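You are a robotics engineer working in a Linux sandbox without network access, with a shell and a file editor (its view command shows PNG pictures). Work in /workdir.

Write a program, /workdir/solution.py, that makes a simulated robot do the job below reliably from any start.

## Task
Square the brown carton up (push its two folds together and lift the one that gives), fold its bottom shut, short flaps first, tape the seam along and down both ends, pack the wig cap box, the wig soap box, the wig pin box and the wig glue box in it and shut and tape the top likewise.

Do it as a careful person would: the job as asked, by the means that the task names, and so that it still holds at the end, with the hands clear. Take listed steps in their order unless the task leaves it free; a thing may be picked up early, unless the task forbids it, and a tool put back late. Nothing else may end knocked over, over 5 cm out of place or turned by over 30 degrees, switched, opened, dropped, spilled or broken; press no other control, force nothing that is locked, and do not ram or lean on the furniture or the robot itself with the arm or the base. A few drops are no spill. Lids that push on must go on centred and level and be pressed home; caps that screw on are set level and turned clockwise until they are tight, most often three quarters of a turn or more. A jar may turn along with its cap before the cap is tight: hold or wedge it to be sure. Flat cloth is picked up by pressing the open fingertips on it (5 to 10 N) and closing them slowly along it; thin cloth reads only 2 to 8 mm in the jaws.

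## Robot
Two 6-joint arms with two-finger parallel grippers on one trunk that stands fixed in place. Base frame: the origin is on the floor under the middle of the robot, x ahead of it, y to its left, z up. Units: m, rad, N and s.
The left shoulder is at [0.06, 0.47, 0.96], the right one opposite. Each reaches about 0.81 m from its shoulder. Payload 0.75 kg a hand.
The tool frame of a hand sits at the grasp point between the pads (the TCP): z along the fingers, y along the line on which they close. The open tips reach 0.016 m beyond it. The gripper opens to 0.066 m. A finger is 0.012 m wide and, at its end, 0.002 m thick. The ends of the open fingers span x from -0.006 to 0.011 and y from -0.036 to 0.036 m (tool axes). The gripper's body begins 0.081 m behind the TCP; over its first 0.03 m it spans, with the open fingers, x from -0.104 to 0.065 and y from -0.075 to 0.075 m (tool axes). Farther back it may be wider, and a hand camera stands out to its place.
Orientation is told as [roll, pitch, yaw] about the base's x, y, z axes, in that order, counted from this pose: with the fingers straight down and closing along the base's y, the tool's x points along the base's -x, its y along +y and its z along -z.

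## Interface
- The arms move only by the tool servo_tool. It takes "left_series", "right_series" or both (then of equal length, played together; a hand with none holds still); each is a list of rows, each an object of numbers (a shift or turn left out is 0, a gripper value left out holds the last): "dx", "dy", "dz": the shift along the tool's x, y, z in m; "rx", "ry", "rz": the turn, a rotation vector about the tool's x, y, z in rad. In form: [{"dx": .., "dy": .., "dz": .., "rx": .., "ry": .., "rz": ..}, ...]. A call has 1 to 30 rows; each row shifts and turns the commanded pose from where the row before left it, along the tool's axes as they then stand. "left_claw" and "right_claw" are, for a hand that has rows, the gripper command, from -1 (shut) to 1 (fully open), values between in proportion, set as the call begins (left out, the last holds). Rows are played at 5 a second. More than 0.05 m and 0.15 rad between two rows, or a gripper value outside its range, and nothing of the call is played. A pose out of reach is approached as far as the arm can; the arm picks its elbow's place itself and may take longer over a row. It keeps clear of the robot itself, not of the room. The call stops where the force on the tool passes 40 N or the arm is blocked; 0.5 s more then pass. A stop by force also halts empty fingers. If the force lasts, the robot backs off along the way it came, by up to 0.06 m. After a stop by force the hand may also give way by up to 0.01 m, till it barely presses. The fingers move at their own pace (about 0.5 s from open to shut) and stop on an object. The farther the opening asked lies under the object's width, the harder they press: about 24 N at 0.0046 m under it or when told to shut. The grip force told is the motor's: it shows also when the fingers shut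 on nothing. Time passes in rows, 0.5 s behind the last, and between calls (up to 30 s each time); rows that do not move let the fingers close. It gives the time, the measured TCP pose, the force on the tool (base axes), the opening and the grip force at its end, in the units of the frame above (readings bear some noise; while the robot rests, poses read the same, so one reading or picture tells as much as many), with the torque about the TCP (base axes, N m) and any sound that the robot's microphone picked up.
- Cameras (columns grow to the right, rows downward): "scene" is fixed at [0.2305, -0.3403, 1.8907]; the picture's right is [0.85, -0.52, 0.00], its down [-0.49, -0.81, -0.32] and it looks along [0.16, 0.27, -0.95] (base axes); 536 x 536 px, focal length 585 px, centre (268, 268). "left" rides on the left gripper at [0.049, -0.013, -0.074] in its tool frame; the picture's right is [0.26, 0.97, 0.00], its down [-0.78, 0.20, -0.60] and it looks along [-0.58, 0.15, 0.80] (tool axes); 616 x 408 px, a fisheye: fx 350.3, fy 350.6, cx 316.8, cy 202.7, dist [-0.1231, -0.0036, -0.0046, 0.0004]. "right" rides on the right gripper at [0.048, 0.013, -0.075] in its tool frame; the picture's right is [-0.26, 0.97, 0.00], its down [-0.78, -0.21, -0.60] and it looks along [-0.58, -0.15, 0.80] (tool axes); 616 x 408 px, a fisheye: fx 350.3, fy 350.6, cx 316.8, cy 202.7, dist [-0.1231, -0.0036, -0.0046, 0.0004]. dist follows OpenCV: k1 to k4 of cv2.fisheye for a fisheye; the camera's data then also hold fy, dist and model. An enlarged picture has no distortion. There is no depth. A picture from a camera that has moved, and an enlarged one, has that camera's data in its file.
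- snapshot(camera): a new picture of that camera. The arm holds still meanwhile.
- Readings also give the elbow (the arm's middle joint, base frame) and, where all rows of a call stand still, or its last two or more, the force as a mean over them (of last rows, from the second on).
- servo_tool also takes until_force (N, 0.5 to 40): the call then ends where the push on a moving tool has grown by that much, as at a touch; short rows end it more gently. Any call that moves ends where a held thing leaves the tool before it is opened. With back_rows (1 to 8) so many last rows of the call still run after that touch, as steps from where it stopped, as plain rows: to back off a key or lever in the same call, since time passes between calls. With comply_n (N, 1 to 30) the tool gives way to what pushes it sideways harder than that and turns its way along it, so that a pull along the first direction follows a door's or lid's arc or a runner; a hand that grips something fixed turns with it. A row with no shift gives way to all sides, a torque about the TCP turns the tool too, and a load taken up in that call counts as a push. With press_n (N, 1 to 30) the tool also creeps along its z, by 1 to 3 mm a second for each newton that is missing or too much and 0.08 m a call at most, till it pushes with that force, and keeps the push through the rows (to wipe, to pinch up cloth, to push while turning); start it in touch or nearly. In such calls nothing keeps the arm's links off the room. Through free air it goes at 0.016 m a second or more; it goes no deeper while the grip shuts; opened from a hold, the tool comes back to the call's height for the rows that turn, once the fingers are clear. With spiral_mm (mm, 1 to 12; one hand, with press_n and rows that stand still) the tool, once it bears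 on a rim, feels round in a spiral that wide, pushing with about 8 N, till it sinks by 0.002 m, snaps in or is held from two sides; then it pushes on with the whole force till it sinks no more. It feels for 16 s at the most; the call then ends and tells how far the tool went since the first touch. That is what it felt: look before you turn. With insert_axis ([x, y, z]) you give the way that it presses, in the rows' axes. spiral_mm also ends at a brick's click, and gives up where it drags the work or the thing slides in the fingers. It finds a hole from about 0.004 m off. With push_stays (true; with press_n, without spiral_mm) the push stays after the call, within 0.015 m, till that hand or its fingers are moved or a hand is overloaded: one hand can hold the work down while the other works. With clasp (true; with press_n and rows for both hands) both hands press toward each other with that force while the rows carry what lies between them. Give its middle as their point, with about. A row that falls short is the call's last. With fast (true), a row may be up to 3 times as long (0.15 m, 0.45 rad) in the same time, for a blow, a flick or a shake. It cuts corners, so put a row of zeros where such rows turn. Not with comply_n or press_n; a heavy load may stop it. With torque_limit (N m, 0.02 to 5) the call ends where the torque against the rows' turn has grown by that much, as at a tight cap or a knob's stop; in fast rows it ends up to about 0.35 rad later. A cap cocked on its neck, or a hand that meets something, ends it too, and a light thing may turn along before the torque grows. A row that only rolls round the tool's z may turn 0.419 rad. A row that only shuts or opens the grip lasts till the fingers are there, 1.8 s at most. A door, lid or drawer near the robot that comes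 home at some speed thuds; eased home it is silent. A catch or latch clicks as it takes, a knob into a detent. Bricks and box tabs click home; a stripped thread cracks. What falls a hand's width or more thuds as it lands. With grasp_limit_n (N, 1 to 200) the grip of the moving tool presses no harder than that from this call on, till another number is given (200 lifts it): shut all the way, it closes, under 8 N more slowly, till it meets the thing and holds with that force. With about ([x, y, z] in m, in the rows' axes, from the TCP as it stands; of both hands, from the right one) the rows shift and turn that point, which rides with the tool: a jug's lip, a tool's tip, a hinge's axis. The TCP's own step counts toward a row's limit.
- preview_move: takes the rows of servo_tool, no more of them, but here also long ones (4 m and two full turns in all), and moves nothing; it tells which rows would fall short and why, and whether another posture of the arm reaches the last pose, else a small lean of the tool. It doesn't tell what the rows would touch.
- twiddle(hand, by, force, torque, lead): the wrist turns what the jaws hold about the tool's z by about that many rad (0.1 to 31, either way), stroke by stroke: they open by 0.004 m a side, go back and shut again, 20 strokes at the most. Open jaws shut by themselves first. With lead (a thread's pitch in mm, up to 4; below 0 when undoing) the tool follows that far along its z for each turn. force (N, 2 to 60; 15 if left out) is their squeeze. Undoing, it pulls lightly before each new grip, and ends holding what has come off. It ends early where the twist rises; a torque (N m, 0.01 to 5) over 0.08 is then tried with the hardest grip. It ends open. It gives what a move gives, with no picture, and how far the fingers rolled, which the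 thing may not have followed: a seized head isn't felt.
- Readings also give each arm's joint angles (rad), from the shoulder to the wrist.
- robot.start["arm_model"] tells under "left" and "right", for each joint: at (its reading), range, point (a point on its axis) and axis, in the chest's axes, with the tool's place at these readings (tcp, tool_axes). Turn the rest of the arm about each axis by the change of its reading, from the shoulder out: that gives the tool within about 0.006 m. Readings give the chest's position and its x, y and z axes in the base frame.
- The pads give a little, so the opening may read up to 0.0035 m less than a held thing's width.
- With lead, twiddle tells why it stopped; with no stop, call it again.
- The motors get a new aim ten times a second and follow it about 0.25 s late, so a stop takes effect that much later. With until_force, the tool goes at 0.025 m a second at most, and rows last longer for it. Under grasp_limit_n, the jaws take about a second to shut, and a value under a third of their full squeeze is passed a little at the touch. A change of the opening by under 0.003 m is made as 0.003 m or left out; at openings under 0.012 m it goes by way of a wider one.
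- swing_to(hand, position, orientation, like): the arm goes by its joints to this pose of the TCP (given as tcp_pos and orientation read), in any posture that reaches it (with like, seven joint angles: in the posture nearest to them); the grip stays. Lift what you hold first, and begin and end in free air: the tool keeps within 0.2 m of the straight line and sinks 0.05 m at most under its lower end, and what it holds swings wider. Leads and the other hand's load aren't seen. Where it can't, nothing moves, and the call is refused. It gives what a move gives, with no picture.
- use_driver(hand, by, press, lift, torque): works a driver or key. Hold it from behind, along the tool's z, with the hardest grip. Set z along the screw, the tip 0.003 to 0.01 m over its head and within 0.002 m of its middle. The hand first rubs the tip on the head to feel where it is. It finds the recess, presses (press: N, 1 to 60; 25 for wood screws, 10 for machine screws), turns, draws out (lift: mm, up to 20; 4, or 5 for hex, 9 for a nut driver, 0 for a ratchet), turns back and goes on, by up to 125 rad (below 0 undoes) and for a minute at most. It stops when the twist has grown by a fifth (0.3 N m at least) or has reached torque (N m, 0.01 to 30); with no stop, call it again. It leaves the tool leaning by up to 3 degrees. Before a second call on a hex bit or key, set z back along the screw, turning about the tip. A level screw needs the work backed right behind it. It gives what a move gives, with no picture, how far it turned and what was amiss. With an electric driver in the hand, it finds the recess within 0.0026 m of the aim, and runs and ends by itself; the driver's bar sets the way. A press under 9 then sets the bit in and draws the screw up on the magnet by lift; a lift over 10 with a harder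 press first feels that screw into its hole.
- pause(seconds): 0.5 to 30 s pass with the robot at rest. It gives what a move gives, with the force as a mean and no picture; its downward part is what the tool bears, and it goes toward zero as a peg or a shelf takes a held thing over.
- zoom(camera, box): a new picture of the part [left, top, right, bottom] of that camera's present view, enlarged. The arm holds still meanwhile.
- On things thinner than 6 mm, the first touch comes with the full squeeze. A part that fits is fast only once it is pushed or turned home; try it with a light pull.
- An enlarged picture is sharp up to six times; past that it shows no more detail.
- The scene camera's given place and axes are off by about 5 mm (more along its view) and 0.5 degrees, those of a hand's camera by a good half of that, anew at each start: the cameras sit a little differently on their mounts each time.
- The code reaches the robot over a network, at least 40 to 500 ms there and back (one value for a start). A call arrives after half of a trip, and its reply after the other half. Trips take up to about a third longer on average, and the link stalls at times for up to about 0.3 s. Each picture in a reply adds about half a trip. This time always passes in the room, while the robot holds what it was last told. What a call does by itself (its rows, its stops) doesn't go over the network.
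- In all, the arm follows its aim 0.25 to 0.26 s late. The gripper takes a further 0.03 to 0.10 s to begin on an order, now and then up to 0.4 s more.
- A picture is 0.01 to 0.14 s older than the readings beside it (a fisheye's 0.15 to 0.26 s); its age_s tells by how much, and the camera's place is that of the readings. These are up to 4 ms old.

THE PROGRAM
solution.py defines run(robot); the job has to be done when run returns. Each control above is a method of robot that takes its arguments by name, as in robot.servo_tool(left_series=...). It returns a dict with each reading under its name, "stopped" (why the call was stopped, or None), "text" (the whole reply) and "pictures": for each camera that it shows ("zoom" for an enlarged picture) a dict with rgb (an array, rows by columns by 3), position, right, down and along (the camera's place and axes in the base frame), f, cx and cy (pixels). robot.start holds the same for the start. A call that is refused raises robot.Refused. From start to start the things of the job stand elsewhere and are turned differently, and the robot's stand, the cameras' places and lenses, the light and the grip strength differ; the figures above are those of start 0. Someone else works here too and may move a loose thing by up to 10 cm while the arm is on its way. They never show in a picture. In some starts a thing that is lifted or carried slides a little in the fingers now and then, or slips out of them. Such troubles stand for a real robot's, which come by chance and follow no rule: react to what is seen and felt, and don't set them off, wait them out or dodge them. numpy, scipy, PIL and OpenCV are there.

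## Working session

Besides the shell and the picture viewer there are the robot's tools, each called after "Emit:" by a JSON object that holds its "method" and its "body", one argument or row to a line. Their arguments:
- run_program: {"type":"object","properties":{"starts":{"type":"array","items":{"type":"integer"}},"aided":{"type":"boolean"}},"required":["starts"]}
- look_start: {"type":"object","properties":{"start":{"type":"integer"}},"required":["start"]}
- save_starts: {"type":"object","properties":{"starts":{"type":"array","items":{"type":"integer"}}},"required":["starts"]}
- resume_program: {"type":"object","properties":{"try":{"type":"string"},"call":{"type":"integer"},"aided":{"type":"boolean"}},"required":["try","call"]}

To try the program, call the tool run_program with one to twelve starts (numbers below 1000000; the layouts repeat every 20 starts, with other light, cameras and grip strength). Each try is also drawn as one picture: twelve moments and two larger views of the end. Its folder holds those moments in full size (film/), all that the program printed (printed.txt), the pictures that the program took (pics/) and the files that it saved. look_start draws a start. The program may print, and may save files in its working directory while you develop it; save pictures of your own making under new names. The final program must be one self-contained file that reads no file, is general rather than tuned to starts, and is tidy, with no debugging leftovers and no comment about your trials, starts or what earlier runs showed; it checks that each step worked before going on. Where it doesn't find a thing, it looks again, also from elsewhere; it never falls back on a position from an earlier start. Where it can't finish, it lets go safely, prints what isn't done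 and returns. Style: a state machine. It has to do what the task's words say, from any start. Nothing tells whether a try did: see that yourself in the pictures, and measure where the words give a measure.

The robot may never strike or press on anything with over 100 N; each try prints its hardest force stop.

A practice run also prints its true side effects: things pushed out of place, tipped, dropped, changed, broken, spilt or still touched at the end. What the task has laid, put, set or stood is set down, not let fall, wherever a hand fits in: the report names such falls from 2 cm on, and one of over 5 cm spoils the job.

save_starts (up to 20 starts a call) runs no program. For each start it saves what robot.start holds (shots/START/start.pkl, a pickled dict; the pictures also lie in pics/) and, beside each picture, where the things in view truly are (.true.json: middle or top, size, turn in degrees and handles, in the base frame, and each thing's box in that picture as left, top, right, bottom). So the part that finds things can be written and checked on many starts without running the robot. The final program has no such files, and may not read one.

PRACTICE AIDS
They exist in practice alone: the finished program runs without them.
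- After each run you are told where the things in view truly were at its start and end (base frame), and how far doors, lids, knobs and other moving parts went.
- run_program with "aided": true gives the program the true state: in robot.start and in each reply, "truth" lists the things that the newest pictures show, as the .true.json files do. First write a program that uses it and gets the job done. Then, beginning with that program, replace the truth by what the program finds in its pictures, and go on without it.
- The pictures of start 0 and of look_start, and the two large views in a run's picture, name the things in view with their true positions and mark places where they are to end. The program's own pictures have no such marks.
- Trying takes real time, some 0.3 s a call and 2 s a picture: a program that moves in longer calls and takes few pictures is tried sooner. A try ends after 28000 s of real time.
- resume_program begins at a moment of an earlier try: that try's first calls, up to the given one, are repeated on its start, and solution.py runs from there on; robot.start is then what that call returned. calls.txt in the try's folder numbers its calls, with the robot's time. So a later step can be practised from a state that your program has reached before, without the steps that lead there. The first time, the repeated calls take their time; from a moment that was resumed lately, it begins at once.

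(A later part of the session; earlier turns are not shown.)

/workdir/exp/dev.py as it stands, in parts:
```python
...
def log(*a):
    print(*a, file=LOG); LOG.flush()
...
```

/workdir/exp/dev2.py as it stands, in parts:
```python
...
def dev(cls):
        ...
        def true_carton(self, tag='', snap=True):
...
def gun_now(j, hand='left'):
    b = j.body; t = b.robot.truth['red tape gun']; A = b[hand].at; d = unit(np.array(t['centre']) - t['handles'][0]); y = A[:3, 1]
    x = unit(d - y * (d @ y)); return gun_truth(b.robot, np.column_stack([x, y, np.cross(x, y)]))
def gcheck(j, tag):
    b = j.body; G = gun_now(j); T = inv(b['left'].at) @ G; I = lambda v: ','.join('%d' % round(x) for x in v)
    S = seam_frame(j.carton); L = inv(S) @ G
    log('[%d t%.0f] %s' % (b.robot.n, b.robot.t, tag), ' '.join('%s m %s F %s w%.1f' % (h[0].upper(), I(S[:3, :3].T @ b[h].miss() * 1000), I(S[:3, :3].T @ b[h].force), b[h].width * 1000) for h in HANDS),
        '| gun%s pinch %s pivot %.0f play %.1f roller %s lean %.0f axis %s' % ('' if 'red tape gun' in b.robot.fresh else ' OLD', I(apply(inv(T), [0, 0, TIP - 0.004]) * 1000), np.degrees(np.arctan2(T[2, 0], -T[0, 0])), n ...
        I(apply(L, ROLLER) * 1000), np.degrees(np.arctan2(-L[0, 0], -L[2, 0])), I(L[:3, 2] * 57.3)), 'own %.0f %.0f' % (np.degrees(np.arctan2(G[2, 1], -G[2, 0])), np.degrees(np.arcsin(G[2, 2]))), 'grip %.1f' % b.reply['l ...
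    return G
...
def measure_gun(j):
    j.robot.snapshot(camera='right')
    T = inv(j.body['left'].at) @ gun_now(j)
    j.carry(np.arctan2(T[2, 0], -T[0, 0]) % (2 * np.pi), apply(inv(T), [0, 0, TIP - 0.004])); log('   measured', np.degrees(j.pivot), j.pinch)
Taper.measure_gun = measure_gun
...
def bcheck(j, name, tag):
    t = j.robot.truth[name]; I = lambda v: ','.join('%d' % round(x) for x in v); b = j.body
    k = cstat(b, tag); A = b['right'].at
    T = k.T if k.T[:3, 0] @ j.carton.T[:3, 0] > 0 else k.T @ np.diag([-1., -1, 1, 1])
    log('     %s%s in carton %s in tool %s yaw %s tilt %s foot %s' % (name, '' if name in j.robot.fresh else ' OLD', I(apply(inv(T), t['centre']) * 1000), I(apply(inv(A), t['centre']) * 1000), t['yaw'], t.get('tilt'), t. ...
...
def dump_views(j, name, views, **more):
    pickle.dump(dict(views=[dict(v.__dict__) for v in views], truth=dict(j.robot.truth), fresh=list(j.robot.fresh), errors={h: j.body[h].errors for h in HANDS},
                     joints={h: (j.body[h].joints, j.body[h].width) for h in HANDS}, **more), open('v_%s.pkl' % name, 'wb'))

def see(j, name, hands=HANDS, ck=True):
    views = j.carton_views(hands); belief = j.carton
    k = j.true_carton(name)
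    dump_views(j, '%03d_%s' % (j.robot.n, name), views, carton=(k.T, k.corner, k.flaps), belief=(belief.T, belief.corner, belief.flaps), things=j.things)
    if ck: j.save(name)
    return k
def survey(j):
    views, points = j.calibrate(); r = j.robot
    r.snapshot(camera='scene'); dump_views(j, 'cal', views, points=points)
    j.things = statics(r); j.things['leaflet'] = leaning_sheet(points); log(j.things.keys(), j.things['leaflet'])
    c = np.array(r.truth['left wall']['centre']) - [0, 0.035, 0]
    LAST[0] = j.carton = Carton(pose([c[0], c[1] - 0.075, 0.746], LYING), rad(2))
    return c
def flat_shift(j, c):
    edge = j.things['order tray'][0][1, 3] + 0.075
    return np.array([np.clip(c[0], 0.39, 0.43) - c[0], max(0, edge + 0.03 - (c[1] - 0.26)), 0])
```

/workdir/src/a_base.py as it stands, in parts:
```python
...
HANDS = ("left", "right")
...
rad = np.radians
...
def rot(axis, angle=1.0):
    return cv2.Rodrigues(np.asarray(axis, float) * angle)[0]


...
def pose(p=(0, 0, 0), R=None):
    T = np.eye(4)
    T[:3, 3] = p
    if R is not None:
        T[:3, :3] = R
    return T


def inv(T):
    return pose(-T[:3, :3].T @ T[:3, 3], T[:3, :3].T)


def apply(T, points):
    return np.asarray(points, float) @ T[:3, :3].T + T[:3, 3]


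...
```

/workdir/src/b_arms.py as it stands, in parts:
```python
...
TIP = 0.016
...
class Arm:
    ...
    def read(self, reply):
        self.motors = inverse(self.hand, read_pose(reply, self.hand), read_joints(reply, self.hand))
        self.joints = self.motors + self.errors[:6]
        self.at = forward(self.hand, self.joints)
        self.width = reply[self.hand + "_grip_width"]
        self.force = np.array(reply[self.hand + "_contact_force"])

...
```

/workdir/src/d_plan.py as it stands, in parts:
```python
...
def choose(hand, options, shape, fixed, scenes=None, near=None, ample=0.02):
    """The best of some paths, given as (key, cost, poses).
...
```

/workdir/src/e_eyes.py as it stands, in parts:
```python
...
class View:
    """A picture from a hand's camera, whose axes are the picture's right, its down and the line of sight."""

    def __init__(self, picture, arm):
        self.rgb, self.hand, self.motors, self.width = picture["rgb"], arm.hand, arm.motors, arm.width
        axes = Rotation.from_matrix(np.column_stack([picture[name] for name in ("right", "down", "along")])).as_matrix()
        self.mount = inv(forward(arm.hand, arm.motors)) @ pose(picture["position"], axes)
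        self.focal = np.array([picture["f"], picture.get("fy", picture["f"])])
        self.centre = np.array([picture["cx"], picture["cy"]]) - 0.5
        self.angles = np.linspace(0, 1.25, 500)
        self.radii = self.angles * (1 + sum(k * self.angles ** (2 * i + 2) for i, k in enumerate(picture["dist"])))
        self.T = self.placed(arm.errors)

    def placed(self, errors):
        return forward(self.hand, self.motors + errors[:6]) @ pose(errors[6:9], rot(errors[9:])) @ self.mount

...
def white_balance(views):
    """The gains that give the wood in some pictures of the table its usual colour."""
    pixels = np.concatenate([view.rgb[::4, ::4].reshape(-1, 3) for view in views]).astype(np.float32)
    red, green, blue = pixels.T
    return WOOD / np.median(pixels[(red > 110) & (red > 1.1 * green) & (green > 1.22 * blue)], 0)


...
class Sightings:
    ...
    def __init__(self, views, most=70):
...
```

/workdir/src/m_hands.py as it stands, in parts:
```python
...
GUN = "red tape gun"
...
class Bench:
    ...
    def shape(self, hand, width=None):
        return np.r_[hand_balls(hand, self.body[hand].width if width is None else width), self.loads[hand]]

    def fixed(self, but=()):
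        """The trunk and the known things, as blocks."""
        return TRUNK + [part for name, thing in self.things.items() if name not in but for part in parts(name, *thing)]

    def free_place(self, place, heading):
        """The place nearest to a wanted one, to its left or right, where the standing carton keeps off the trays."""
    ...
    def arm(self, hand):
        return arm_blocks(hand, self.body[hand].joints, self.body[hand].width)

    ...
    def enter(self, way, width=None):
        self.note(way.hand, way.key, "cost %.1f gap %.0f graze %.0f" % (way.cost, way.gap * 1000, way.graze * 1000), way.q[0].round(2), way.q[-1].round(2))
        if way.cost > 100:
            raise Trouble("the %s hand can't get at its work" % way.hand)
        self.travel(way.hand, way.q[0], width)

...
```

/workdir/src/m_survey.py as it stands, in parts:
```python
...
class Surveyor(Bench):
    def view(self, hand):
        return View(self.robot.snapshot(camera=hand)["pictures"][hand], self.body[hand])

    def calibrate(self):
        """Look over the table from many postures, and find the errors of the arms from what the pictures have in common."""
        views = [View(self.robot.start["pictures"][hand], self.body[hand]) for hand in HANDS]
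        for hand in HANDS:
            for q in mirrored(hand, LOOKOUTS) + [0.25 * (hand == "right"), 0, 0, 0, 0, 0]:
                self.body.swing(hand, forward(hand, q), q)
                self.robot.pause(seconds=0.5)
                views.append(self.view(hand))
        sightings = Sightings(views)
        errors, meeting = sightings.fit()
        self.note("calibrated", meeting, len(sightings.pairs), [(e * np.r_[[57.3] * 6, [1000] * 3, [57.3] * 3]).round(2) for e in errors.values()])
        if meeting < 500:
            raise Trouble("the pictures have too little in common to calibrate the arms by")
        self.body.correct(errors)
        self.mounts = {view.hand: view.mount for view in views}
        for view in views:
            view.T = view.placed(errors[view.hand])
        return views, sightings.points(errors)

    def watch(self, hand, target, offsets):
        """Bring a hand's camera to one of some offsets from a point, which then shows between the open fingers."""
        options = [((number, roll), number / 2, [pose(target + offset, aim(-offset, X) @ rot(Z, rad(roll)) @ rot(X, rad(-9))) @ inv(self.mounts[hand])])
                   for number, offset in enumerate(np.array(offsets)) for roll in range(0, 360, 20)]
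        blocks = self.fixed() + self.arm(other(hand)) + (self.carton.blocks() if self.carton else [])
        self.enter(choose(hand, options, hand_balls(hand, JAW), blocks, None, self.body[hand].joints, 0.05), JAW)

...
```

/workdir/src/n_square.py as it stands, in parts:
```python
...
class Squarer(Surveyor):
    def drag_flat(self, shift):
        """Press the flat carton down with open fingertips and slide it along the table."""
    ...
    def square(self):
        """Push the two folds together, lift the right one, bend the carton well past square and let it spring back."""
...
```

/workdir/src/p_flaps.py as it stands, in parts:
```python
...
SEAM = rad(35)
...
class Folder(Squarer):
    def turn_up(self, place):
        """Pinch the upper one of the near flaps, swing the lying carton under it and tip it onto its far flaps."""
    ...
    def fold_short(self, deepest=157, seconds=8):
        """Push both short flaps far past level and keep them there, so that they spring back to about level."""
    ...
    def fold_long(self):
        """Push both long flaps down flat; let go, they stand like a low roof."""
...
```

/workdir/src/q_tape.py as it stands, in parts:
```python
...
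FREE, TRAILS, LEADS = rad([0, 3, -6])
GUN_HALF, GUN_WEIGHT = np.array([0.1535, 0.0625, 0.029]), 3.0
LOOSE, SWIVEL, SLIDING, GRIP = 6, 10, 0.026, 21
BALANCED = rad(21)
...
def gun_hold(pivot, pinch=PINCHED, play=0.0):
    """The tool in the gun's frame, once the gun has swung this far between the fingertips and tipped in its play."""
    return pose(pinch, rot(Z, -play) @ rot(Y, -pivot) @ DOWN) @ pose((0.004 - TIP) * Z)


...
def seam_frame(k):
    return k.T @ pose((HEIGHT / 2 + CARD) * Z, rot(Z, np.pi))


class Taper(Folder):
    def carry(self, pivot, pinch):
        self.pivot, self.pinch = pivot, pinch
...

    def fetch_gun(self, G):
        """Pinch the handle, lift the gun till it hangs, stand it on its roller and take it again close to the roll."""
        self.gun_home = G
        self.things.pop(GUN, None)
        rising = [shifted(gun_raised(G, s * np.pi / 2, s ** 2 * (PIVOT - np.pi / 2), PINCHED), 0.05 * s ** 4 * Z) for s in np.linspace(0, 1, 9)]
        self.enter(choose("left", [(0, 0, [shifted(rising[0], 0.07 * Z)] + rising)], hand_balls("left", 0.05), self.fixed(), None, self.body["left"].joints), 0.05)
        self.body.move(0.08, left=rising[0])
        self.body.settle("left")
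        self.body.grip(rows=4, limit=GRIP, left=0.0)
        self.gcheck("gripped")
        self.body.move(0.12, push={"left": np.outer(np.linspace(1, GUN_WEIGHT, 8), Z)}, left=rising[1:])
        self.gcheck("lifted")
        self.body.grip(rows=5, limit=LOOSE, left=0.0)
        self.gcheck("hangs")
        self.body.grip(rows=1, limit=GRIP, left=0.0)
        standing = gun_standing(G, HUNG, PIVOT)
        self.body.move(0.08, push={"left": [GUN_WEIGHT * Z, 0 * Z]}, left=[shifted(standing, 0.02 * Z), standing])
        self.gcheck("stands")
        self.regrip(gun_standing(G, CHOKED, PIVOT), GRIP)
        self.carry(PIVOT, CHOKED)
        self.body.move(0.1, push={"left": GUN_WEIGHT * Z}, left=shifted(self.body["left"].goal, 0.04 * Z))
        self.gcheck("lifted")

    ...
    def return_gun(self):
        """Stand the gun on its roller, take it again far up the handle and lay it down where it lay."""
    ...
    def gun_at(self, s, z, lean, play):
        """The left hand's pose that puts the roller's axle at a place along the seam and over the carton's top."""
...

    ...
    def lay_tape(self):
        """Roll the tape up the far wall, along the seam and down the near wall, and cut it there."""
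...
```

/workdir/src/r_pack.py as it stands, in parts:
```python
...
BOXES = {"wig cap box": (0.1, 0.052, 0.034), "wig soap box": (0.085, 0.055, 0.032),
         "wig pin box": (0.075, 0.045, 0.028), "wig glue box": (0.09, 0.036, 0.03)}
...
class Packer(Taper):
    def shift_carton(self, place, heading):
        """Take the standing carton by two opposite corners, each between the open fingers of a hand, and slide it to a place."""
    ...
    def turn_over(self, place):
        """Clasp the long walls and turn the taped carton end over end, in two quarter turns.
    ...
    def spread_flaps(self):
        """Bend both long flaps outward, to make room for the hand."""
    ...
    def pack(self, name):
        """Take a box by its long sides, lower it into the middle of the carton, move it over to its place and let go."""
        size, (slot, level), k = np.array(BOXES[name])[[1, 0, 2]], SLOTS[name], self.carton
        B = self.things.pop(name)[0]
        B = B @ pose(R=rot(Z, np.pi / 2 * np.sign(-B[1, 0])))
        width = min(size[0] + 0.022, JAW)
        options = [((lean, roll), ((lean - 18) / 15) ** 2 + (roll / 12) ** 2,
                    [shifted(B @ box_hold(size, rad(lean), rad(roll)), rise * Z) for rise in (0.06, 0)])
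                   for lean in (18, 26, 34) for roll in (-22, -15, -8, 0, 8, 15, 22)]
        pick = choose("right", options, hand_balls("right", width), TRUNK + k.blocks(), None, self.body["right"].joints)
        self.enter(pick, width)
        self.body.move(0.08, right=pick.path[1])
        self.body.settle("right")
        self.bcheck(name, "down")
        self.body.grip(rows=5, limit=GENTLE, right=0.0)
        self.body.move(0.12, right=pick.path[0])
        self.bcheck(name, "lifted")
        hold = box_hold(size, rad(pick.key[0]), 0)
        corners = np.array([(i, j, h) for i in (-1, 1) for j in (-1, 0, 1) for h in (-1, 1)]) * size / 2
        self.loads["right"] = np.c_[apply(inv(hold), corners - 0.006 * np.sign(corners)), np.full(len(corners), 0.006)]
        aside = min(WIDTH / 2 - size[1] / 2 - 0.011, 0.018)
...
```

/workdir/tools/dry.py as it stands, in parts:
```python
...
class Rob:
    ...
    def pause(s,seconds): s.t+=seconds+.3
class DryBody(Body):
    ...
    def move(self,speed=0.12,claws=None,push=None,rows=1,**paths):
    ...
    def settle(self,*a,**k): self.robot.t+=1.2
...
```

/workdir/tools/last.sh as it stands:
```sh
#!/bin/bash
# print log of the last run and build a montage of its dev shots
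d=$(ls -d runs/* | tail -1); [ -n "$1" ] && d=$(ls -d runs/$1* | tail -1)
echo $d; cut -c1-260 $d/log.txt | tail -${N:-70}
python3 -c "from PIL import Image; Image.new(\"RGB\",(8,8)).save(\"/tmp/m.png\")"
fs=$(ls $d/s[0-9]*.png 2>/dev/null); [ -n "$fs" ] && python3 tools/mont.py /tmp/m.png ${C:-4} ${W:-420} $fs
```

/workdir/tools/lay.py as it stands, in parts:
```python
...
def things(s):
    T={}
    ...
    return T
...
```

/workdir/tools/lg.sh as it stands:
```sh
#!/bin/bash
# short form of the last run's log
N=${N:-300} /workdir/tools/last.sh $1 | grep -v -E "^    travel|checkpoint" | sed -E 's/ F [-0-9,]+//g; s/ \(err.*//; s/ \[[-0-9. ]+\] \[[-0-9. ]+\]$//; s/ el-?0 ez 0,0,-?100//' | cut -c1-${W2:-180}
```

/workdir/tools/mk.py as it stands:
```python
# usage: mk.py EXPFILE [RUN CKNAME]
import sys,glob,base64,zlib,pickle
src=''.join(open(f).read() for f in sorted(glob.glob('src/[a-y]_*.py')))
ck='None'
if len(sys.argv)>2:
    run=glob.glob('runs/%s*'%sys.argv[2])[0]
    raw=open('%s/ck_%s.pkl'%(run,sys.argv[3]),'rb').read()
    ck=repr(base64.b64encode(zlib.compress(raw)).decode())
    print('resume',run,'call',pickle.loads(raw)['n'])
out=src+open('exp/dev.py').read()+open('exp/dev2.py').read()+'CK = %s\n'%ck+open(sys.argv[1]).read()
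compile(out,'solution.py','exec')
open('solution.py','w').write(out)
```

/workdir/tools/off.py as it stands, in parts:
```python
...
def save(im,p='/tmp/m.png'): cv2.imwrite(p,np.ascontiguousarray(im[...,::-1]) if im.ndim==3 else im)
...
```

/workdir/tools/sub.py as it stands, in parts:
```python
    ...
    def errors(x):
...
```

View /tmp/m.png

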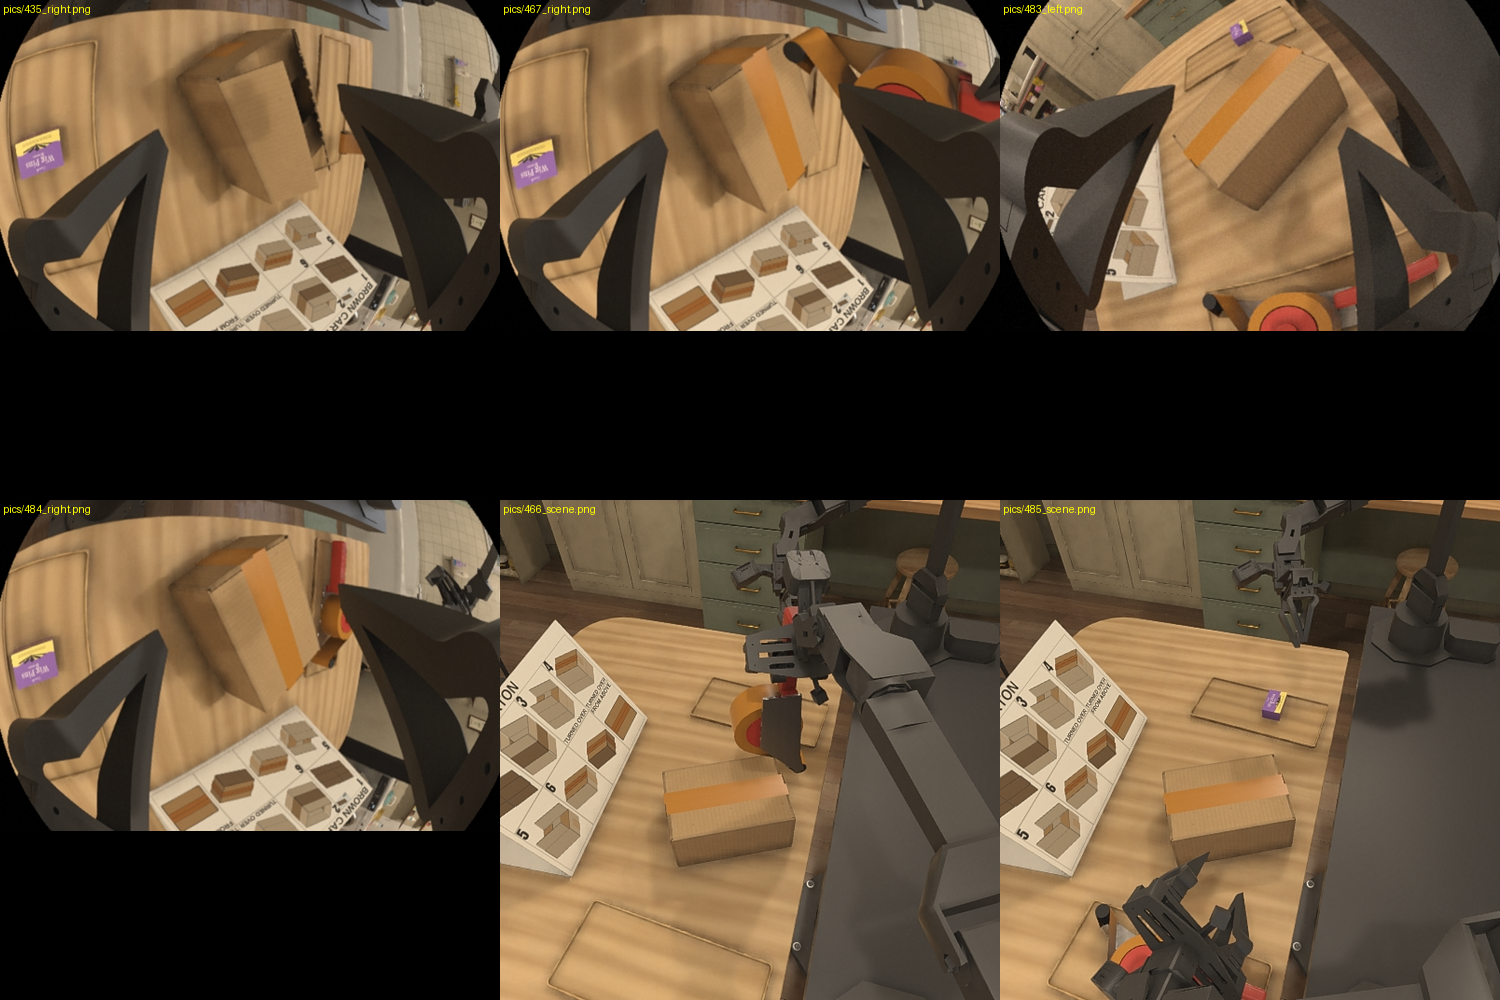

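```bash
cd /workdir; grep -h measured runs/08[6-9]*/log.txt; python3 - <<'E'
import re
p='/workdir/src/q_tape.py'; s=open(p).read()
s=s.replace('''        self.body.move(0.08, left=rising[0])
        self.body.settle("left")''','''        self.gcheck("over")
        self.body.move(0.08, left=rising[0])
        self.body.settle("left")''')
s=s.replace("GRIP = 6, 10, 0.026, 21","GRIP = 6, 10, 0.026, 200")
open(p,'w').write(s)
p='/workdir/src/r_pack.py'; s=open(p).read()
s=s.replace('''        self.enter(pick, width)
''','''        self.enter(pick, width)
        self.bcheck(name, "above")
''')
open(p,'w').write(s)
p='/workdir/src/m_survey.py'; s=open(p).read()
s=s.replace('''        return View(self.robot.snapshot(camera=hand)["pictures"][hand], self.body[hand])''','''        return View(self.robot.snapshot(camera=hand)["pictures"][hand], self.body[hand], self.gains[hand])''')
s=s.replace('''        views = [View(self.robot.start["pictures"][hand], self.body[hand]) for hand in HANDS]''','''        self.gains = {hand: np.ones(3, np.float32) for hand in HANDS}
        views = [View(self.robot.start["pictures"][hand], self.body[hand], self.gains[hand]) for hand in HANDS]''')
s=s.replace('''        for view in views:
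            view.T = view.placed(errors[view.hand])''','''        self.gains = {hand: white_balance([view for view in views if view.hand == hand]) for hand in HANDS}
        for view in views:
            view.T, view.gains = view.placed(errors[view.hand]), self.gains[view.hand]''')
open(p,'w').write(s)
p='/workdir/src/e_eyes.py'; s=open(p).read()
s=s.replace('''    def __init__(self, picture, arm):
        self.rgb, self.hand, self.motors, self.width = picture["rgb"], arm.hand, arm.motors, arm.width''','''    def __init__(self, picture, arm, gains):
        self.rgb, self.gains, self.hand, self.motors, self.width = picture["rgb"], gains, arm.hand, arm.motors, arm.width''')
open(p,'w').write(s)
E
cat > exp/w6.py <<'E'
def peek(j, name, hands, **more):
    j.robot.pause(seconds=0.5)
    views = [j.view(h) for h in hands]
    dump_views(j, '%03d_%s' % (j.robot.n, name), views, carton=(j.carton.T, j.carton.corner, j.carton.flaps), things=j.things, **more)
def measure_gun(j):
    b = j.body; S = seam_frame(j.carton); views = []
    j.enter(choose('left', [(0, 0, [j.gun_at(-0.03, 0.08, 0, FREE)])], j.shape('left'), j.fixed(), None, b['left'].joints))
    hub = apply(b['left'].at @ inv(gun_hold(j.pivot, j.pinch)), [0.02, 0, 0])
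    for a in rad([35, 75]):
        j.watch('right', hub, [S[:3, :3] @ [r * np.cos(a), r * np.sin(a), z] for r, z in ((0.28, 0.1), (0.28, 0.04), (0.24, 0.15))])
        j.robot.pause(seconds=0.5); views.append(j.view('right'))
    views.append(j.view('left'))
    G = gun_now(j); T = inv(b['left'].at) @ G
    dump_views(j, '%03d_held' % j.robot.n, views, G=G, tool=b['left'].at, hold=(j.pivot, j.pinch), carton=(j.carton.T, j.carton.corner, j.carton.flaps))
    j.carry(np.arctan2(T[2, 0], -T[0, 0]) % (2 * np.pi), apply(inv(T), [0, 0, TIP - 0.004])); log('   measured', np.degrees(j.pivot), j.pinch)
Taper.measure_gun = measure_gun
def gcheck2(j, tag):
    if tag == 'over': peek(j, 'gunover', ['left'])
    return gcheck(j, tag)
Taper.gcheck = gcheck2
def bcheck2(j, name, tag):
    if tag in ('above', 'lifted', 'out'): peek(j, name.split()[1] + '_' + tag, ['right'])
    return bcheck(j, name, tag)
Packer.bcheck = bcheck2
def thing_now(j, name):
    t = j.robot.truth[name]; j.things[name] = pose(t['centre'], rot(Z, rad(t['yaw']))), np.array(t['size']) / 2
    return j.things[name][0]
def tape_views(j, name):
    k = j.carton
    j.watch('left', k.T[:3, 3], [(0.12, 0.3, 0.22), (0.08, 0.3, 0.22)]); j.watch('right', k.T[:3, 3], [(-0.16, -0.25, 0.25), (-0.12, -0.28, 0.25)])
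    j.true_carton(name); peek(j, name, HANDS)
def shut(j, tape, top):
    j.fold_short(*((146, 18) if top else ())); see(j, 'short%d' % top)
    j.fold_long(); see(j, 'long%d' % top)
    j.watch('left', j.things[GUN][0][:3, 3], [(-0.05, 0, 0.33), (-0.1, 0, 0.33)]); peek(j, 'gun', ['left'])
    j.fetch_gun(thing_now(j, GUN)); j.true_carton('gun'); j.save('gun%d' % top)
    j.lay_tape(); j.save('taped%d' % top)
    j.true_carton('taped')
    j.return_gun(); j.true_carton('back'); tape_views(j, 'tape%d' % top); see(j, 'back%d' % top)
def whole(j):
    c = survey(j); see(j, 'flat')
    d = flat_shift(j, c)
    if np.abs(d).max() > 0.012: log('drag', d); j.drag_flat(d); see(j, 'dragged')
    j.square(); see(j, 'square')
    tape = j.free_place([0.39, 0.105], SEAM)
    j.turn_up(tape); see(j, 'legs')
    shut(j, tape, 0)
    j.turn_over(tape + [0.01, 0]); see(j, 'upright')
    j.shift_carton(j.free_place([0.39, 0.0], 0), 0); see(j, 'shifted')
    j.spread_flaps(); see(j, 'spread')
    for name in BOXES:
        j.watch('right', j.things[name][0][:3, 3], [(0, -0.08, 0.25), (-0.05, -0.05, 0.27)]); peek(j, name.split()[1], ['right'])
        thing_now(j, name); j.pack(name)
    see(j, 'packed')
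    j.shift_carton(tape, SEAM + rad(6)); see(j, 'home')
    shut(j, tape, 1)
def run(robot):
    j = dev(Packer)(robot)
    try: whole(j)
    except Exception as e:
        import traceback; log(traceback.format_exc()); print('FAILED', repr(e))
E
python3 tools/mk.py exp/w6.py
```

```text
   measured 126.32848080919243 [-0.0553 -0.0205  0.0146]
   measured 122.7921744294911 [-0.0585 -0.0197  0.018 ]
   measured 129.01937447182337 [-0.0453 -0.0201  0.0163]
   measured 129.48397422907576 [-0.0487 -0.0175  0.0181]
```

Emit:
{"method": "run_program", "body": {
  "starts": [0,2,5,14],
  "aided": true
}}

```text
start 0: the program ran to its end; ended at 184 s after 123 calls; force stops 0; side effects: none; picture: runs/090_start0/film.png
truly, at the start (base frame, m): wig cap box middle [0.391, -0.276, 0.761], turned -79.0 degrees; brown carton inside top [0.455, 0.165, 0.818], turned -90.0 degrees; wig soap box middle [0.475, -0.256, 0.76], turned -78.0 degrees; wig pin box middle [0.555, -0.238, 0.758], turned -76.0 degrees; wig glue box middle [0.625, -0.222, 0.759], turned -75.0 degrees; brown carton front bottom flap middle [0.411, 0.165, 0.742], turned to 0.0 degrees (shut 90.0, open 0.0); brown carton left bottom flap middle [0.415, 0.2, 0.748], turned to 0.0 degrees (shut 90.0, open 0.0); brown carton back bottom flap middle [0.411, 0.015, 0.751], turned to 0.0 degrees (shut 90.0, open 0.0); brown carton left wall middle [0.5, 0.2, 0.748], turned to 2.0 degrees (shut 90.0, open 0.0); brown carton back wall middle [0.5, 0.015, 0.751], turned to 178.0 degrees (shut 90.0, open 0.0); brown carton right wall middle [0.5, -0.02, 0.744], turned to 2.0 degrees (shut 90.0, open 0.0); brown carton left top flap middle [0.585, 0.2, 0.748], turned to 0.0 degrees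 (shut 90.0, open 0.0); brown carton front top flap middle [0.589, 0.165, 0.742], turned to 0.0 degrees (shut 90.0, open 0.0); brown carton back top flap middle [0.589, 0.015, 0.751], turned to 0.0 degrees (shut 90.0, open 0.0); red tape gun middle [0.501, 0.411, 0.773], turned 3.0 degrees; packing tray middle [0.505, 0.411, 0.745], turned -87.0 degrees
truly, at the end (base frame, m): brown carton middle [0.435, 0.202, 0.742], turned -92.0 degrees; wig cap box middle [0.391, -0.276, 0.761], turned -79.0 degrees; brown carton inside top [0.39, 0.203, 0.818], turned -92.0 degrees; wig soap box middle [0.475, -0.256, 0.76], turned -78.0 degrees; wig pin box middle [0.555, -0.238, 0.758], turned -76.0 degrees; wig glue box middle [0.625, -0.222, 0.759], turned -75.0 degrees; brown carton left bottom flap middle [0.351, 0.239, 0.748], turned to 0.2 degrees (shut 90.0, open 0.0); brown carton front bottom flap middle [0.346, 0.204, 0.742], turned to 0.0 degrees (shut 90.0, open 0.0); brown carton left wall middle [0.436, 0.237, 0.748], turned to 2.0 degrees (shut 90.0, open 0.0); red tape gun middle [0.501, 0.411, 0.773], turned 3.0 degrees; brown carton back bottom flap middle [0.341, 0.055, 0.751], turned to 0.5 degrees (shut 90.0, open 0.0); packing tray middle [0.505, 0.411, 0.745], turned -87.0 degrees; brown carton back wall middle [0.43, 0.052, 0.751], turned to 178.0 degrees (shut 90.0, open 0.0); order tray middle [0.508, -0.249, 0.745], turned -77.0 degrees; brown carton left top flap middle [0.521, 0.234, 0.748], turned to 0.2 degrees (shut 90.0, open 0.0)
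truly, parts that move: brown carton front bottom flap turns from 90 (shut) to 0 (open) degrees: 0 at the start, 0 to 0 on the way, 0 at the end; brown carton left bottom flap turns from 90 (shut) to 0 (open) degrees: 0 at the start, 0 to 0.2 on the way, 0.2 at the end; brown carton back bottom flap turns from 90 (shut) to 0 (open) degrees: 0 at the start, 0 to 0.5 on the way, 0.5 at the end; brown carton left wall turns from 90 (shut) to 0 (open) degrees: 2 at the start, 2 to 2.1 on the way, 2 at the end; brown carton back wall turns from 90 (shut) to 0 (open) degrees: 178 at the start, 178 to 178 on the way, 178 at the end; brown carton right wall turns from 90 (shut) to 0 (open) degrees: 2 at the start, 2 to 2 on the way, 2 at the end; brown carton left top flap turns from 90 (shut) to 0 (open) degrees: 0 at the start, 0 to 0.2 on the way, 0.2 at the end; brown carton front top flap turns from 90 (shut) to 0 (open) degrees: 0 at the start, 0 to 0 on the way, 0 at the end
FAILED Trouble("the right hand can't get at its work")

start 2: the program ran to its end; ended at 371 s after 261 calls; force stops 0; side effects: carton is still touched; picture: runs/090_start2/film.png
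truly, at the start (base frame, m): brown carton middle [0.5, 0.065, 0.742], turned -90.0 degrees; wig cap box middle [0.386, -0.372, 0.761], turned -78.0 degrees; brown carton inside top [0.455, 0.065, 0.818], turned -90.0 degrees; wig soap box middle [0.47, -0.351, 0.76], turned -76.0 degrees; wig pin box middle [0.549, -0.331, 0.758], turned -75.0 degrees; wig glue box middle [0.619, -0.313, 0.759], turned -73.0 degrees; brown carton left bottom flap middle [0.415, 0.1, 0.748], turned to 0.0 degrees (shut 90.0, open 0.0); brown carton front bottom flap middle [0.411, 0.065, 0.742], turned to 0.0 degrees (shut 90.0, open 0.0); brown carton back bottom flap middle [0.411, -0.085, 0.751], turned to 0.0 degrees (shut 90.0, open 0.0); brown carton left wall middle [0.5, 0.1, 0.748], turned to 2.0 degrees (shut 90.0, open 0.0); brown carton back wall middle [0.5, -0.085, 0.751], turned to 178.0 degrees (shut 90.0, open 0.0); order tray middle [0.503, -0.343, 0.745], turned -76.0 degrees; brown carton left top flap middle [0.585, 0.1, 0.748], turned to 0.0 degrees (shut 90.0, open 0.0); brown carton front top flap middle [0.589, 0.065, 0.742], turned to 0.0 degrees (shut 90.0, open 0.0); brown carton back top flap middle [0.589, -0.085, 0.751], turned to 0.0 degrees (shut 90.0, open 0.0); red tape gun middle [0.505, 0.308, 0.773], turned -1.0 degrees
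truly, at the end (base frame, m): brown carton middle [0.179, -0.055, 0.824], turned -90.0 degrees; wig cap box middle [0.386, -0.372, 0.761], turned -78.0 degrees; brown carton inside top [0.237, -0.055, 0.891], turned -90.0 degrees; wig soap box middle [0.47, -0.351, 0.76], turned -76.0 degrees; wig pin box middle [0.549, -0.331, 0.758], turned -75.0 degrees; wig glue box middle [0.619, -0.313, 0.759], turned -73.0 degrees; brown carton left bottom flap middle [0.235, 0.016, 0.891], turned to 92.9 degrees (shut 90.0, open 0.0); brown carton right bottom flap middle [0.238, -0.132, 0.891], turned to 94.5 degrees (shut 90.0, open 0.0); brown carton left wall middle [0.252, 0.054, 0.849], turned to 87.4 degrees (shut 90.0, open 0.0); brown carton right wall middle [0.252, -0.17, 0.849], turned to 87.4 degrees (shut 90.0, open 0.0); brown carton back bottom flap middle [0.271, -0.061, 0.91], turned to 90.1 degrees (shut 90.0, open 0.0); brown carton front bottom flap middle [0.198, -0.055, 0.884], turned to 90.1 degrees (shut 90.0, open 0.0); brown carton back wall middle [0.324, -0.061, 0.875], turned to 92.6 degrees (shut 90.0, open 0.0); brown carton left top flap middle [0.28, 0.054, 0.769], turned to -0.2 degrees (shut 90.0, open 0.0); brown carton right top flap middle [0.28, -0.169, 0.769], turned to 0.9 degrees (shut 90.0, open 0.0); brown carton back top flap middle [0.353, -0.061, 0.791], turned to 1.4 degrees (shut 90.0, open 0.0)
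truly, parts that move: brown carton left bottom flap turns from 90 (shut) to 0 (open) degrees: 0 at the start, 0 to 154.1 on the way, 92.9 at the end; brown carton front bottom flap turns from 90 (shut) to 0 (open) degrees: 0 at the start, -3.7 to 90.5 on the way, 90.1 at the end; brown carton back bottom flap turns from 90 (shut) to 0 (open) degrees: 0 at the start, -12.2 to 90.5 on the way, 90.1 at the end; brown carton left wall turns from 90 (shut) to 0 (open) degrees: 2 at the start, 2 to 135 on the way, 87.4 at the end; brown carton back wall turns from 90 (shut) to 0 (open) degrees: 178 at the start, 45 to 178 on the way, 92.6 at the end; brown carton left top flap turns from 90 (shut) to 0 (open) degrees: 0 at the start, -0.2 to 0 on the way, -0.2 at the end; brown carton front top flap turns from 90 (shut) to 0 (open) degrees: 0 at the start, 0 to 4 on the way, 1 at the end; brown carton back top flap turns from 90 (shut) to 0 (open) degrees: 0 at the start, -1.6 to 3.3 on the way, 1.4 at the end
FAILED Trouble("the left hand can't get at its work")

start 5: the program ran to its end; ended at 106 s after 81 calls; force stops 1, the hardest at 40 N; side effects: none; picture: runs/090_start5/film.png
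truly, at the start (base frame, m): wig cap box middle [0.342, -0.246, 0.761], turned -95.0 degrees; brown carton inside top [0.405, 0.165, 0.818], turned -90.0 degrees; wig soap box middle [0.428, -0.249, 0.76], turned -93.0 degrees; wig pin box middle [0.51, -0.253, 0.758], turned -92.0 degrees; wig glue box middle [0.582, -0.256, 0.759], turned -90.0 degrees; order tray middle [0.462, -0.251, 0.745], turned -93.0 degrees; brown carton right bottom flap middle [0.365, -0.02, 0.744], turned to -0.0 degrees (shut 90.0, open 0.0); brown carton right wall middle [0.45, -0.02, 0.744], turned to 2.0 degrees (shut 90.0, open 0.0); brown carton back bottom flap middle [0.361, 0.015, 0.751], turned to 0.0 degrees (shut 90.0, open 0.0); brown carton back wall middle [0.45, 0.015, 0.751], turned to 178.0 degrees (shut 90.0, open 0.0); brown carton left bottom flap middle [0.365, 0.2, 0.748], turned to 0.0 degrees (shut 90.0, open 0.0); brown carton front bottom flap middle [0.361, 0.165, 0.742], turned to 0.0 degrees (shut 90.0, open 0.0); brown carton left wall middle [0.45, 0.2, 0.748], turned to 2.0 degrees (shut 90.0, open 0.0); brown carton back top flap middle [0.539, 0.015, 0.751], turned to 0.0 degrees (shut 90.0, open 0.0); brown carton left top flap middle [0.535, 0.2, 0.748], turned to 0.0 degrees (shut 90.0, open 0.0); brown carton front top flap middle [0.539, 0.165, 0.742], turned to 0.0 degrees (shut 90.0, open 0.0)
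truly, at the end (base frame, m): brown carton middle [0.435, 0.166, 0.742], turned -90.0 degrees; wig cap box middle [0.342, -0.246, 0.761], turned -95.0 degrees; brown carton inside top [0.39, 0.165, 0.818], turned -90.0 degrees; wig soap box middle [0.428, -0.249, 0.76], turned -93.0 degrees; wig pin box middle [0.51, -0.253, 0.758], turned -92.0 degrees; wig glue box middle [0.582, -0.256, 0.759], turned -90.0 degrees; brown carton left wall middle [0.435, 0.201, 0.748], turned to 2.0 degrees (shut 90.0, open 0.0); brown carton right wall middle [0.435, -0.02, 0.744], turned to 2.0 degrees (shut 90.0, open 0.0); packing tray middle [0.47, 0.413, 0.745], turned -91.0 degrees; brown carton left bottom flap middle [0.35, 0.2, 0.748], turned to 0.0 degrees (shut 90.0, open 0.0); brown carton left top flap middle [0.52, 0.201, 0.748], turned to 0.0 degrees (shut 90.0, open 0.0); order tray middle [0.462, -0.251, 0.745], turned -93.0 degrees; red tape gun middle [0.466, 0.413, 0.773], turned -1.0 degrees; brown carton right bottom flap middle [0.351, -0.02, 0.744], turned to -0.0 degrees (shut 90.0, open 0.0); brown carton right top flap middle [0.52, -0.019, 0.744], turned to -0.0 degrees (shut 90.0, open 0.0); brown carton back wall middle [0.435, 0.016, 0.751], turned to 178.0 degrees (shut 90.0, open 0.0)
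truly, parts that move: brown carton right bottom flap turns from 90 (shut) to 0 (open) degrees: -0 at the start, -0 to -0 on the way, -0 at the end; brown carton right wall turns from 90 (shut) to 0 (open) degrees: 2 at the start, 2 to 2 on the way, 2 at the end; brown carton back bottom flap turns from 90 (shut) to 0 (open) degrees: 0 at the start, 0 to 0 on the way, 0 at the end; brown carton back wall turns from 90 (shut) to 0 (open) degrees: 178 at the start, 178 to 178 on the way, 178 at the end; brown carton left bottom flap turns from 90 (shut) to 0 (open) degrees: 0 at the start, 0 to 0 on the way, 0 at the end; brown carton front bottom flap turns from 90 (shut) to 0 (open) degrees: 0 at the start, 0 to 0 on the way, 0 at the end; brown carton left wall turns from 90 (shut) to 0 (open) degrees: 2 at the start, 2 to 2 on the way, 2 at the end; brown carton back top flap turns from 90 (shut) to 0 (open) degrees: 0 at the start, 0 to 0 on the way, 0 at the end
FAILED Trouble('the move was stopped: stopped in row 1 (left hand): the force on the tool passed its limit at 40 N (the readings are from after the stop); the commanded pose is now the measured one')

start 14: the program ran to its end; ended at 186 s after 122 calls; force stops 0; side effects: none; picture: runs/090_start14/film.png
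truly, at the start (base frame, m): brown carton middle [0.5, 0.115, 0.742], turned -90.0 degrees; wig cap box middle [0.378, -0.249, 0.761], turned -89.0 degrees; brown carton inside top [0.455, 0.115, 0.818], turned -90.0 degrees; wig soap box middle [0.464, -0.244, 0.76], turned -87.0 degrees; wig pin box middle [0.546, -0.24, 0.758], turned -86.0 degrees; wig glue box middle [0.618, -0.236, 0.759], turned -84.0 degrees; brown carton back bottom flap middle [0.411, -0.035, 0.751], turned to 0.0 degrees (shut 90.0, open 0.0); brown carton back wall middle [0.5, -0.035, 0.751], turned to 178.0 degrees (shut 90.0, open 0.0); brown carton left bottom flap middle [0.415, 0.15, 0.748], turned to 0.0 degrees (shut 90.0, open 0.0); brown carton front bottom flap middle [0.411, 0.115, 0.742], turned to 0.0 degrees (shut 90.0, open 0.0); order tray middle [0.498, -0.243, 0.745], turned -87.0 degrees; brown carton left wall middle [0.5, 0.15, 0.748], turned to 2.0 degrees (shut 90.0, open 0.0); brown carton back top flap middle [0.589, -0.035, 0.751], turned to 0.0 degrees (shut 90.0, open 0.0)
truly, at the end (base frame, m): brown carton middle [0.431, 0.188, 0.742], turned -88.0 degrees; wig cap box middle [0.378, -0.249, 0.761], turned -89.0 degrees; brown carton inside top [0.387, 0.187, 0.818], turned -88.0 degrees; wig soap box middle [0.464, -0.244, 0.76], turned -87.0 degrees; wig pin box middle [0.546, -0.24, 0.758], turned -86.0 degrees; wig glue box middle [0.618, -0.236, 0.759], turned -84.0 degrees; brown carton left bottom flap middle [0.345, 0.221, 0.748], turned to 0.3 degrees (shut 90.0, open 0.0); brown carton back bottom flap middle [0.347, 0.035, 0.751], turned to 0.5 degrees (shut 90.0, open 0.0); brown carton front bottom flap middle [0.343, 0.185, 0.742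], turned to 0.0 degrees (shut 90.0, open 0.0); brown carton left wall middle [0.43, 0.223, 0.748], turned to 2.0 degrees (shut 90.0, open 0.0); red tape gun middle [0.502, 0.378, 0.773], turned 1.0 degrees; brown carton back wall middle [0.436, 0.038, 0.751], turned to 178.0 degrees (shut 90.0, open 0.0); packing tray middle [0.506, 0.378, 0.745], turned -89.0 degrees; order tray middle [0.498, -0.242, 0.745], turned -87.0 degrees; brown carton left top flap middle [0.515, 0.226, 0.748], turned to 0.2 degrees (shut 90.0, open 0.0)
truly, parts that move: brown carton back bottom flap turns from 90 (shut) to 0 (open) degrees: 0 at the start, 0 to 0.5 on the way, 0.5 at the end; brown carton back wall turns from 90 (shut) to 0 (open) degrees: 178 at the start, 178 to 178 on the way, 178 at the end; brown carton left bottom flap turns from 90 (shut) to 0 (open) degrees: 0 at the start, 0 to 0.3 on the way, 0.3 at the end; brown carton front bottom flap turns from 90 (shut) to 0 (open) degrees: 0 at the start, 0 to 0 on the way, 0 at the end; brown carton left wall turns from 90 (shut) to 0 (open) degrees: 2 at the start, 2 to 2 on the way, 2 at the end; brown carton back top flap turns from 90 (shut) to 0 (open) degrees: 0 at the start, 0 to 0.4 on the way, 0.4 at the end; brown carton left top flap turns from 90 (shut) to 0 (open) degrees: 0 at the start, 0 to 0.2 on the way, 0.2 at the end; brown carton front top flap turns from 90 (shut) to 0 (open) degrees: 0 at the start, 0 to 0 on the way, 0 at the end
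FAILED Trouble("the right hand can't get at its work")
```

```bash
cd /workdir; mkdir -p keep/d090; for s in 0 2 5 14; do for f in runs/090_start$s/v_*.pkl; do cp $f keep/d090/${s}_$(basename $f); done; done; for s in 0 5 14; do N=45 W2=230 tools/lg.sh 090_start$s | grep -v -E "^ *File|^ +\^|Traceback|^    (self|j\.|try|raise)"; done
```

```text
runs/090_start0
     carton 432,114,746 ex az90 el0 ez 100,-1,0 corner 2.0 bottom 0,0,0,0 top 0,0,0,0
    left (0, 240) cost 0.2 gap 154 graze inf
    right (0, 240) cost 0.2 gap 193 graze inf
[105 t152] square L 351,310,1058 m 0,0,-1 w66 R 350,-169,1068 m 0,-1,-1 w66
     carton 433,127,746 ex az88 el0 ez 100,-3,0 corner 2.0 bottom 0,0,0,0 top 0,0,0,0
    left (0, 220) cost 0.0 gap 81 graze inf
    right (np.float64(0.6632251157578453), np.float64(-0.7853981633974483), -1, -0.04) cost 9.9 gap 17 graze inf
    pinched 0.0
[112 t170] hanging L 345,370,985 m -1,0,-2 w66 R 334,94,1056 m -1,0,0 w0
     carton 432,127,746 ex az88 el0 ez 100,-3,0 corner 2.0 bottom 0,0,0,0 top 0,0,0,0
[113 t172] down L 345,370,985 m -1,0,-3 w66 R 395,8,977 m 0,0,0 w0
     carton 432,127,746 ex az88 el0 ez 100,-3,0 corner 2.0 bottom 0,0,0,0 top 0,0,0,0
    left (0, 240) cost 0.1 gap 169 graze inf
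    right (0, 80) cost 0.4 gap 160 graze inf
[123 t183] legs L 306,351,1108 m 1,1,0 w66 R 314,-140,1108 m 1,0,0 w66
     carton 432,127,747 ex az88 el-0 ez 100,-3,0 corner 2.0 bottom 0,0,0,0 top 0,0,0,0
    right (35, -36, 1) cost 987.4 gap -160 graze 1
         ~~~~~^^^
    shut(j, tape, 0)
    ~~~~^^^^^^^^^^^^
    ~~~~~~~~~~~~^^^^^^^^^^^^^^^^^^^^^^^^^^^^^
    ~~~~~~~~~~^^^^^^^^^^^^^^^^^^^^^^^^^^^^^^^^^^^
    ~~~~~~~~~~^^^^^^^^^^
<run_path>.Trouble: the right hand can't get at its work

runs/090_start5
       [-0.9997, -0.0116,  0.0201,  0.1193],
       [ 0.    ,  0.8661,  0.4998,  0.8699],
       [ 0.    ,  0.    ,  0.    ,  1.    ]]), array([0.2234, 0.15  , 0.005 ]))
    left (0, 80) cost 0.2 gap 199 graze inf
    right (0, 280) cost 0.1 gap 199 graze inf
[57 t74] flat L 372,319,999 m 0,-1,0 w66 R 371,-141,1001 m 0,1,1 w66
     carton 450,90,746 ex az90 el0 ez 100,0,0 corner 2.0 bottom 0,0,0,0 top 0,0,0,0
drag [-0.02  0.    0.  ]
    right (0, 280) cost 0.0 gap 199 graze inf
    left 0 cost 0.5 gap 86 graze inf
    left (0, 240) cost 0.3 gap 106 graze inf
    right (0, 280) cost 0.0 gap 182 graze inf
[72 t93] dragged L 347,335,985 m 1,0,0 w66 R 352,-141,999 m 1,0,-1 w66
     carton 435,91,746 ex az90 el0 ez 100,0,0 corner 2.0 bottom 0,0,0,0 top 0,0,0,0
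    left (15, -1, 8) cost 4.5 gap 12 graze 6
    right (0, 1, 8) cost 1.0 gap 24 graze 32
  .. call 81 servo_tool ['stopped in row 1 (left hand): the force on the tool passed its limit at 40 N (the readings are from after the stop); the commanded pose is now the measured one']
         ~~~~~^^^
    ~~~~~~~~^^
    table = self.body.touch(hand, -Z, 0.03, 0.008)
    ~~~~~~~~~^^^^^^^^^^^^^^^^^^^^^^^^^^^^^^^^^^^^^^^^^^^^
    ~~~~~~~~~^^^^^^^^^^^^^^^^^^^^^^^
<run_path>.Trouble: the move was stopped: stopped in row 1 (left hand): the force on the tool passed its limit at 40 N (the readings are from after the stop); the commanded pose is now the measured one

runs/090_start14
     carton 434,113,746 ex az92 el0 ez 100,3,0 corner 2.0 bottom 0,0,0,0 top 0,0,0,0
    left (0, 160) cost 0.3 gap 199 graze inf
    right (0, 240) cost 0.2 gap 189 graze inf
[104 t156] square L 353,298,1068 m 0,-1,2 w66 R 355,-168,1071 m 0,0,1 w66
     carton 434,113,746 ex az92 el0 ez 100,3,0 corner 2.0 bottom 0,0,0,0 top 0,0,0,0
    left (0, 140) cost 0.1 gap 156 graze inf
    right (np.float64(0.6632251157578453), np.float64(-0.7853981633974483), 1, -0.04) cost 10.0 gap 26 graze inf
    pinched 0.0
[111 t174] hanging L 346,346,993 m -1,1,-3 w66 R 335,93,1058 m 0,-1,2 w0
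     carton 434,113,746 ex az92 el0 ez 100,3,0 corner 2.0 bottom 0,0,0,0 top 0,0,0,0
[112 t176] down L 346,346,993 m -1,1,-3 w66 R 395,9,977 m 0,1,1 w0
     carton 434,113,746 ex az92 el0 ez 100,3,0 corner 2.0 bottom 0,0,0,0 top 0,0,0,0
    left (0, 160) cost 0.1 gap 228 graze inf
    right (0, 180) cost 0.2 gap 165 graze inf
[122 t186] legs L 301,338,1114 m 0,-1,0 w66 R 300,-133,1110 m 0,1,0 w66
     carton 433,113,747 ex az92 el-0 ez 100,3,0 corner 2.0 bottom 0,0,0,0 top 0,0,0,0
    right (35, -36, 1) cost 1194.2 gap -183 graze -5
         ~~~~~^^^
    shut(j, tape, 0)
    ~~~~^^^^^^^^^^^^
    ~~~~~~~~~~~~^^^^^^^^^^^^^^^^^^^^^^^^^^^^^
    ~~~~~~~~~~^^^^^^^^^^^^^^^^^^^^^^^^^^^^^^^^^^^
    ~~~~~~~~~~^^^^^^^^^^
<run_path>.Trouble: the right hand can't get at its work
```

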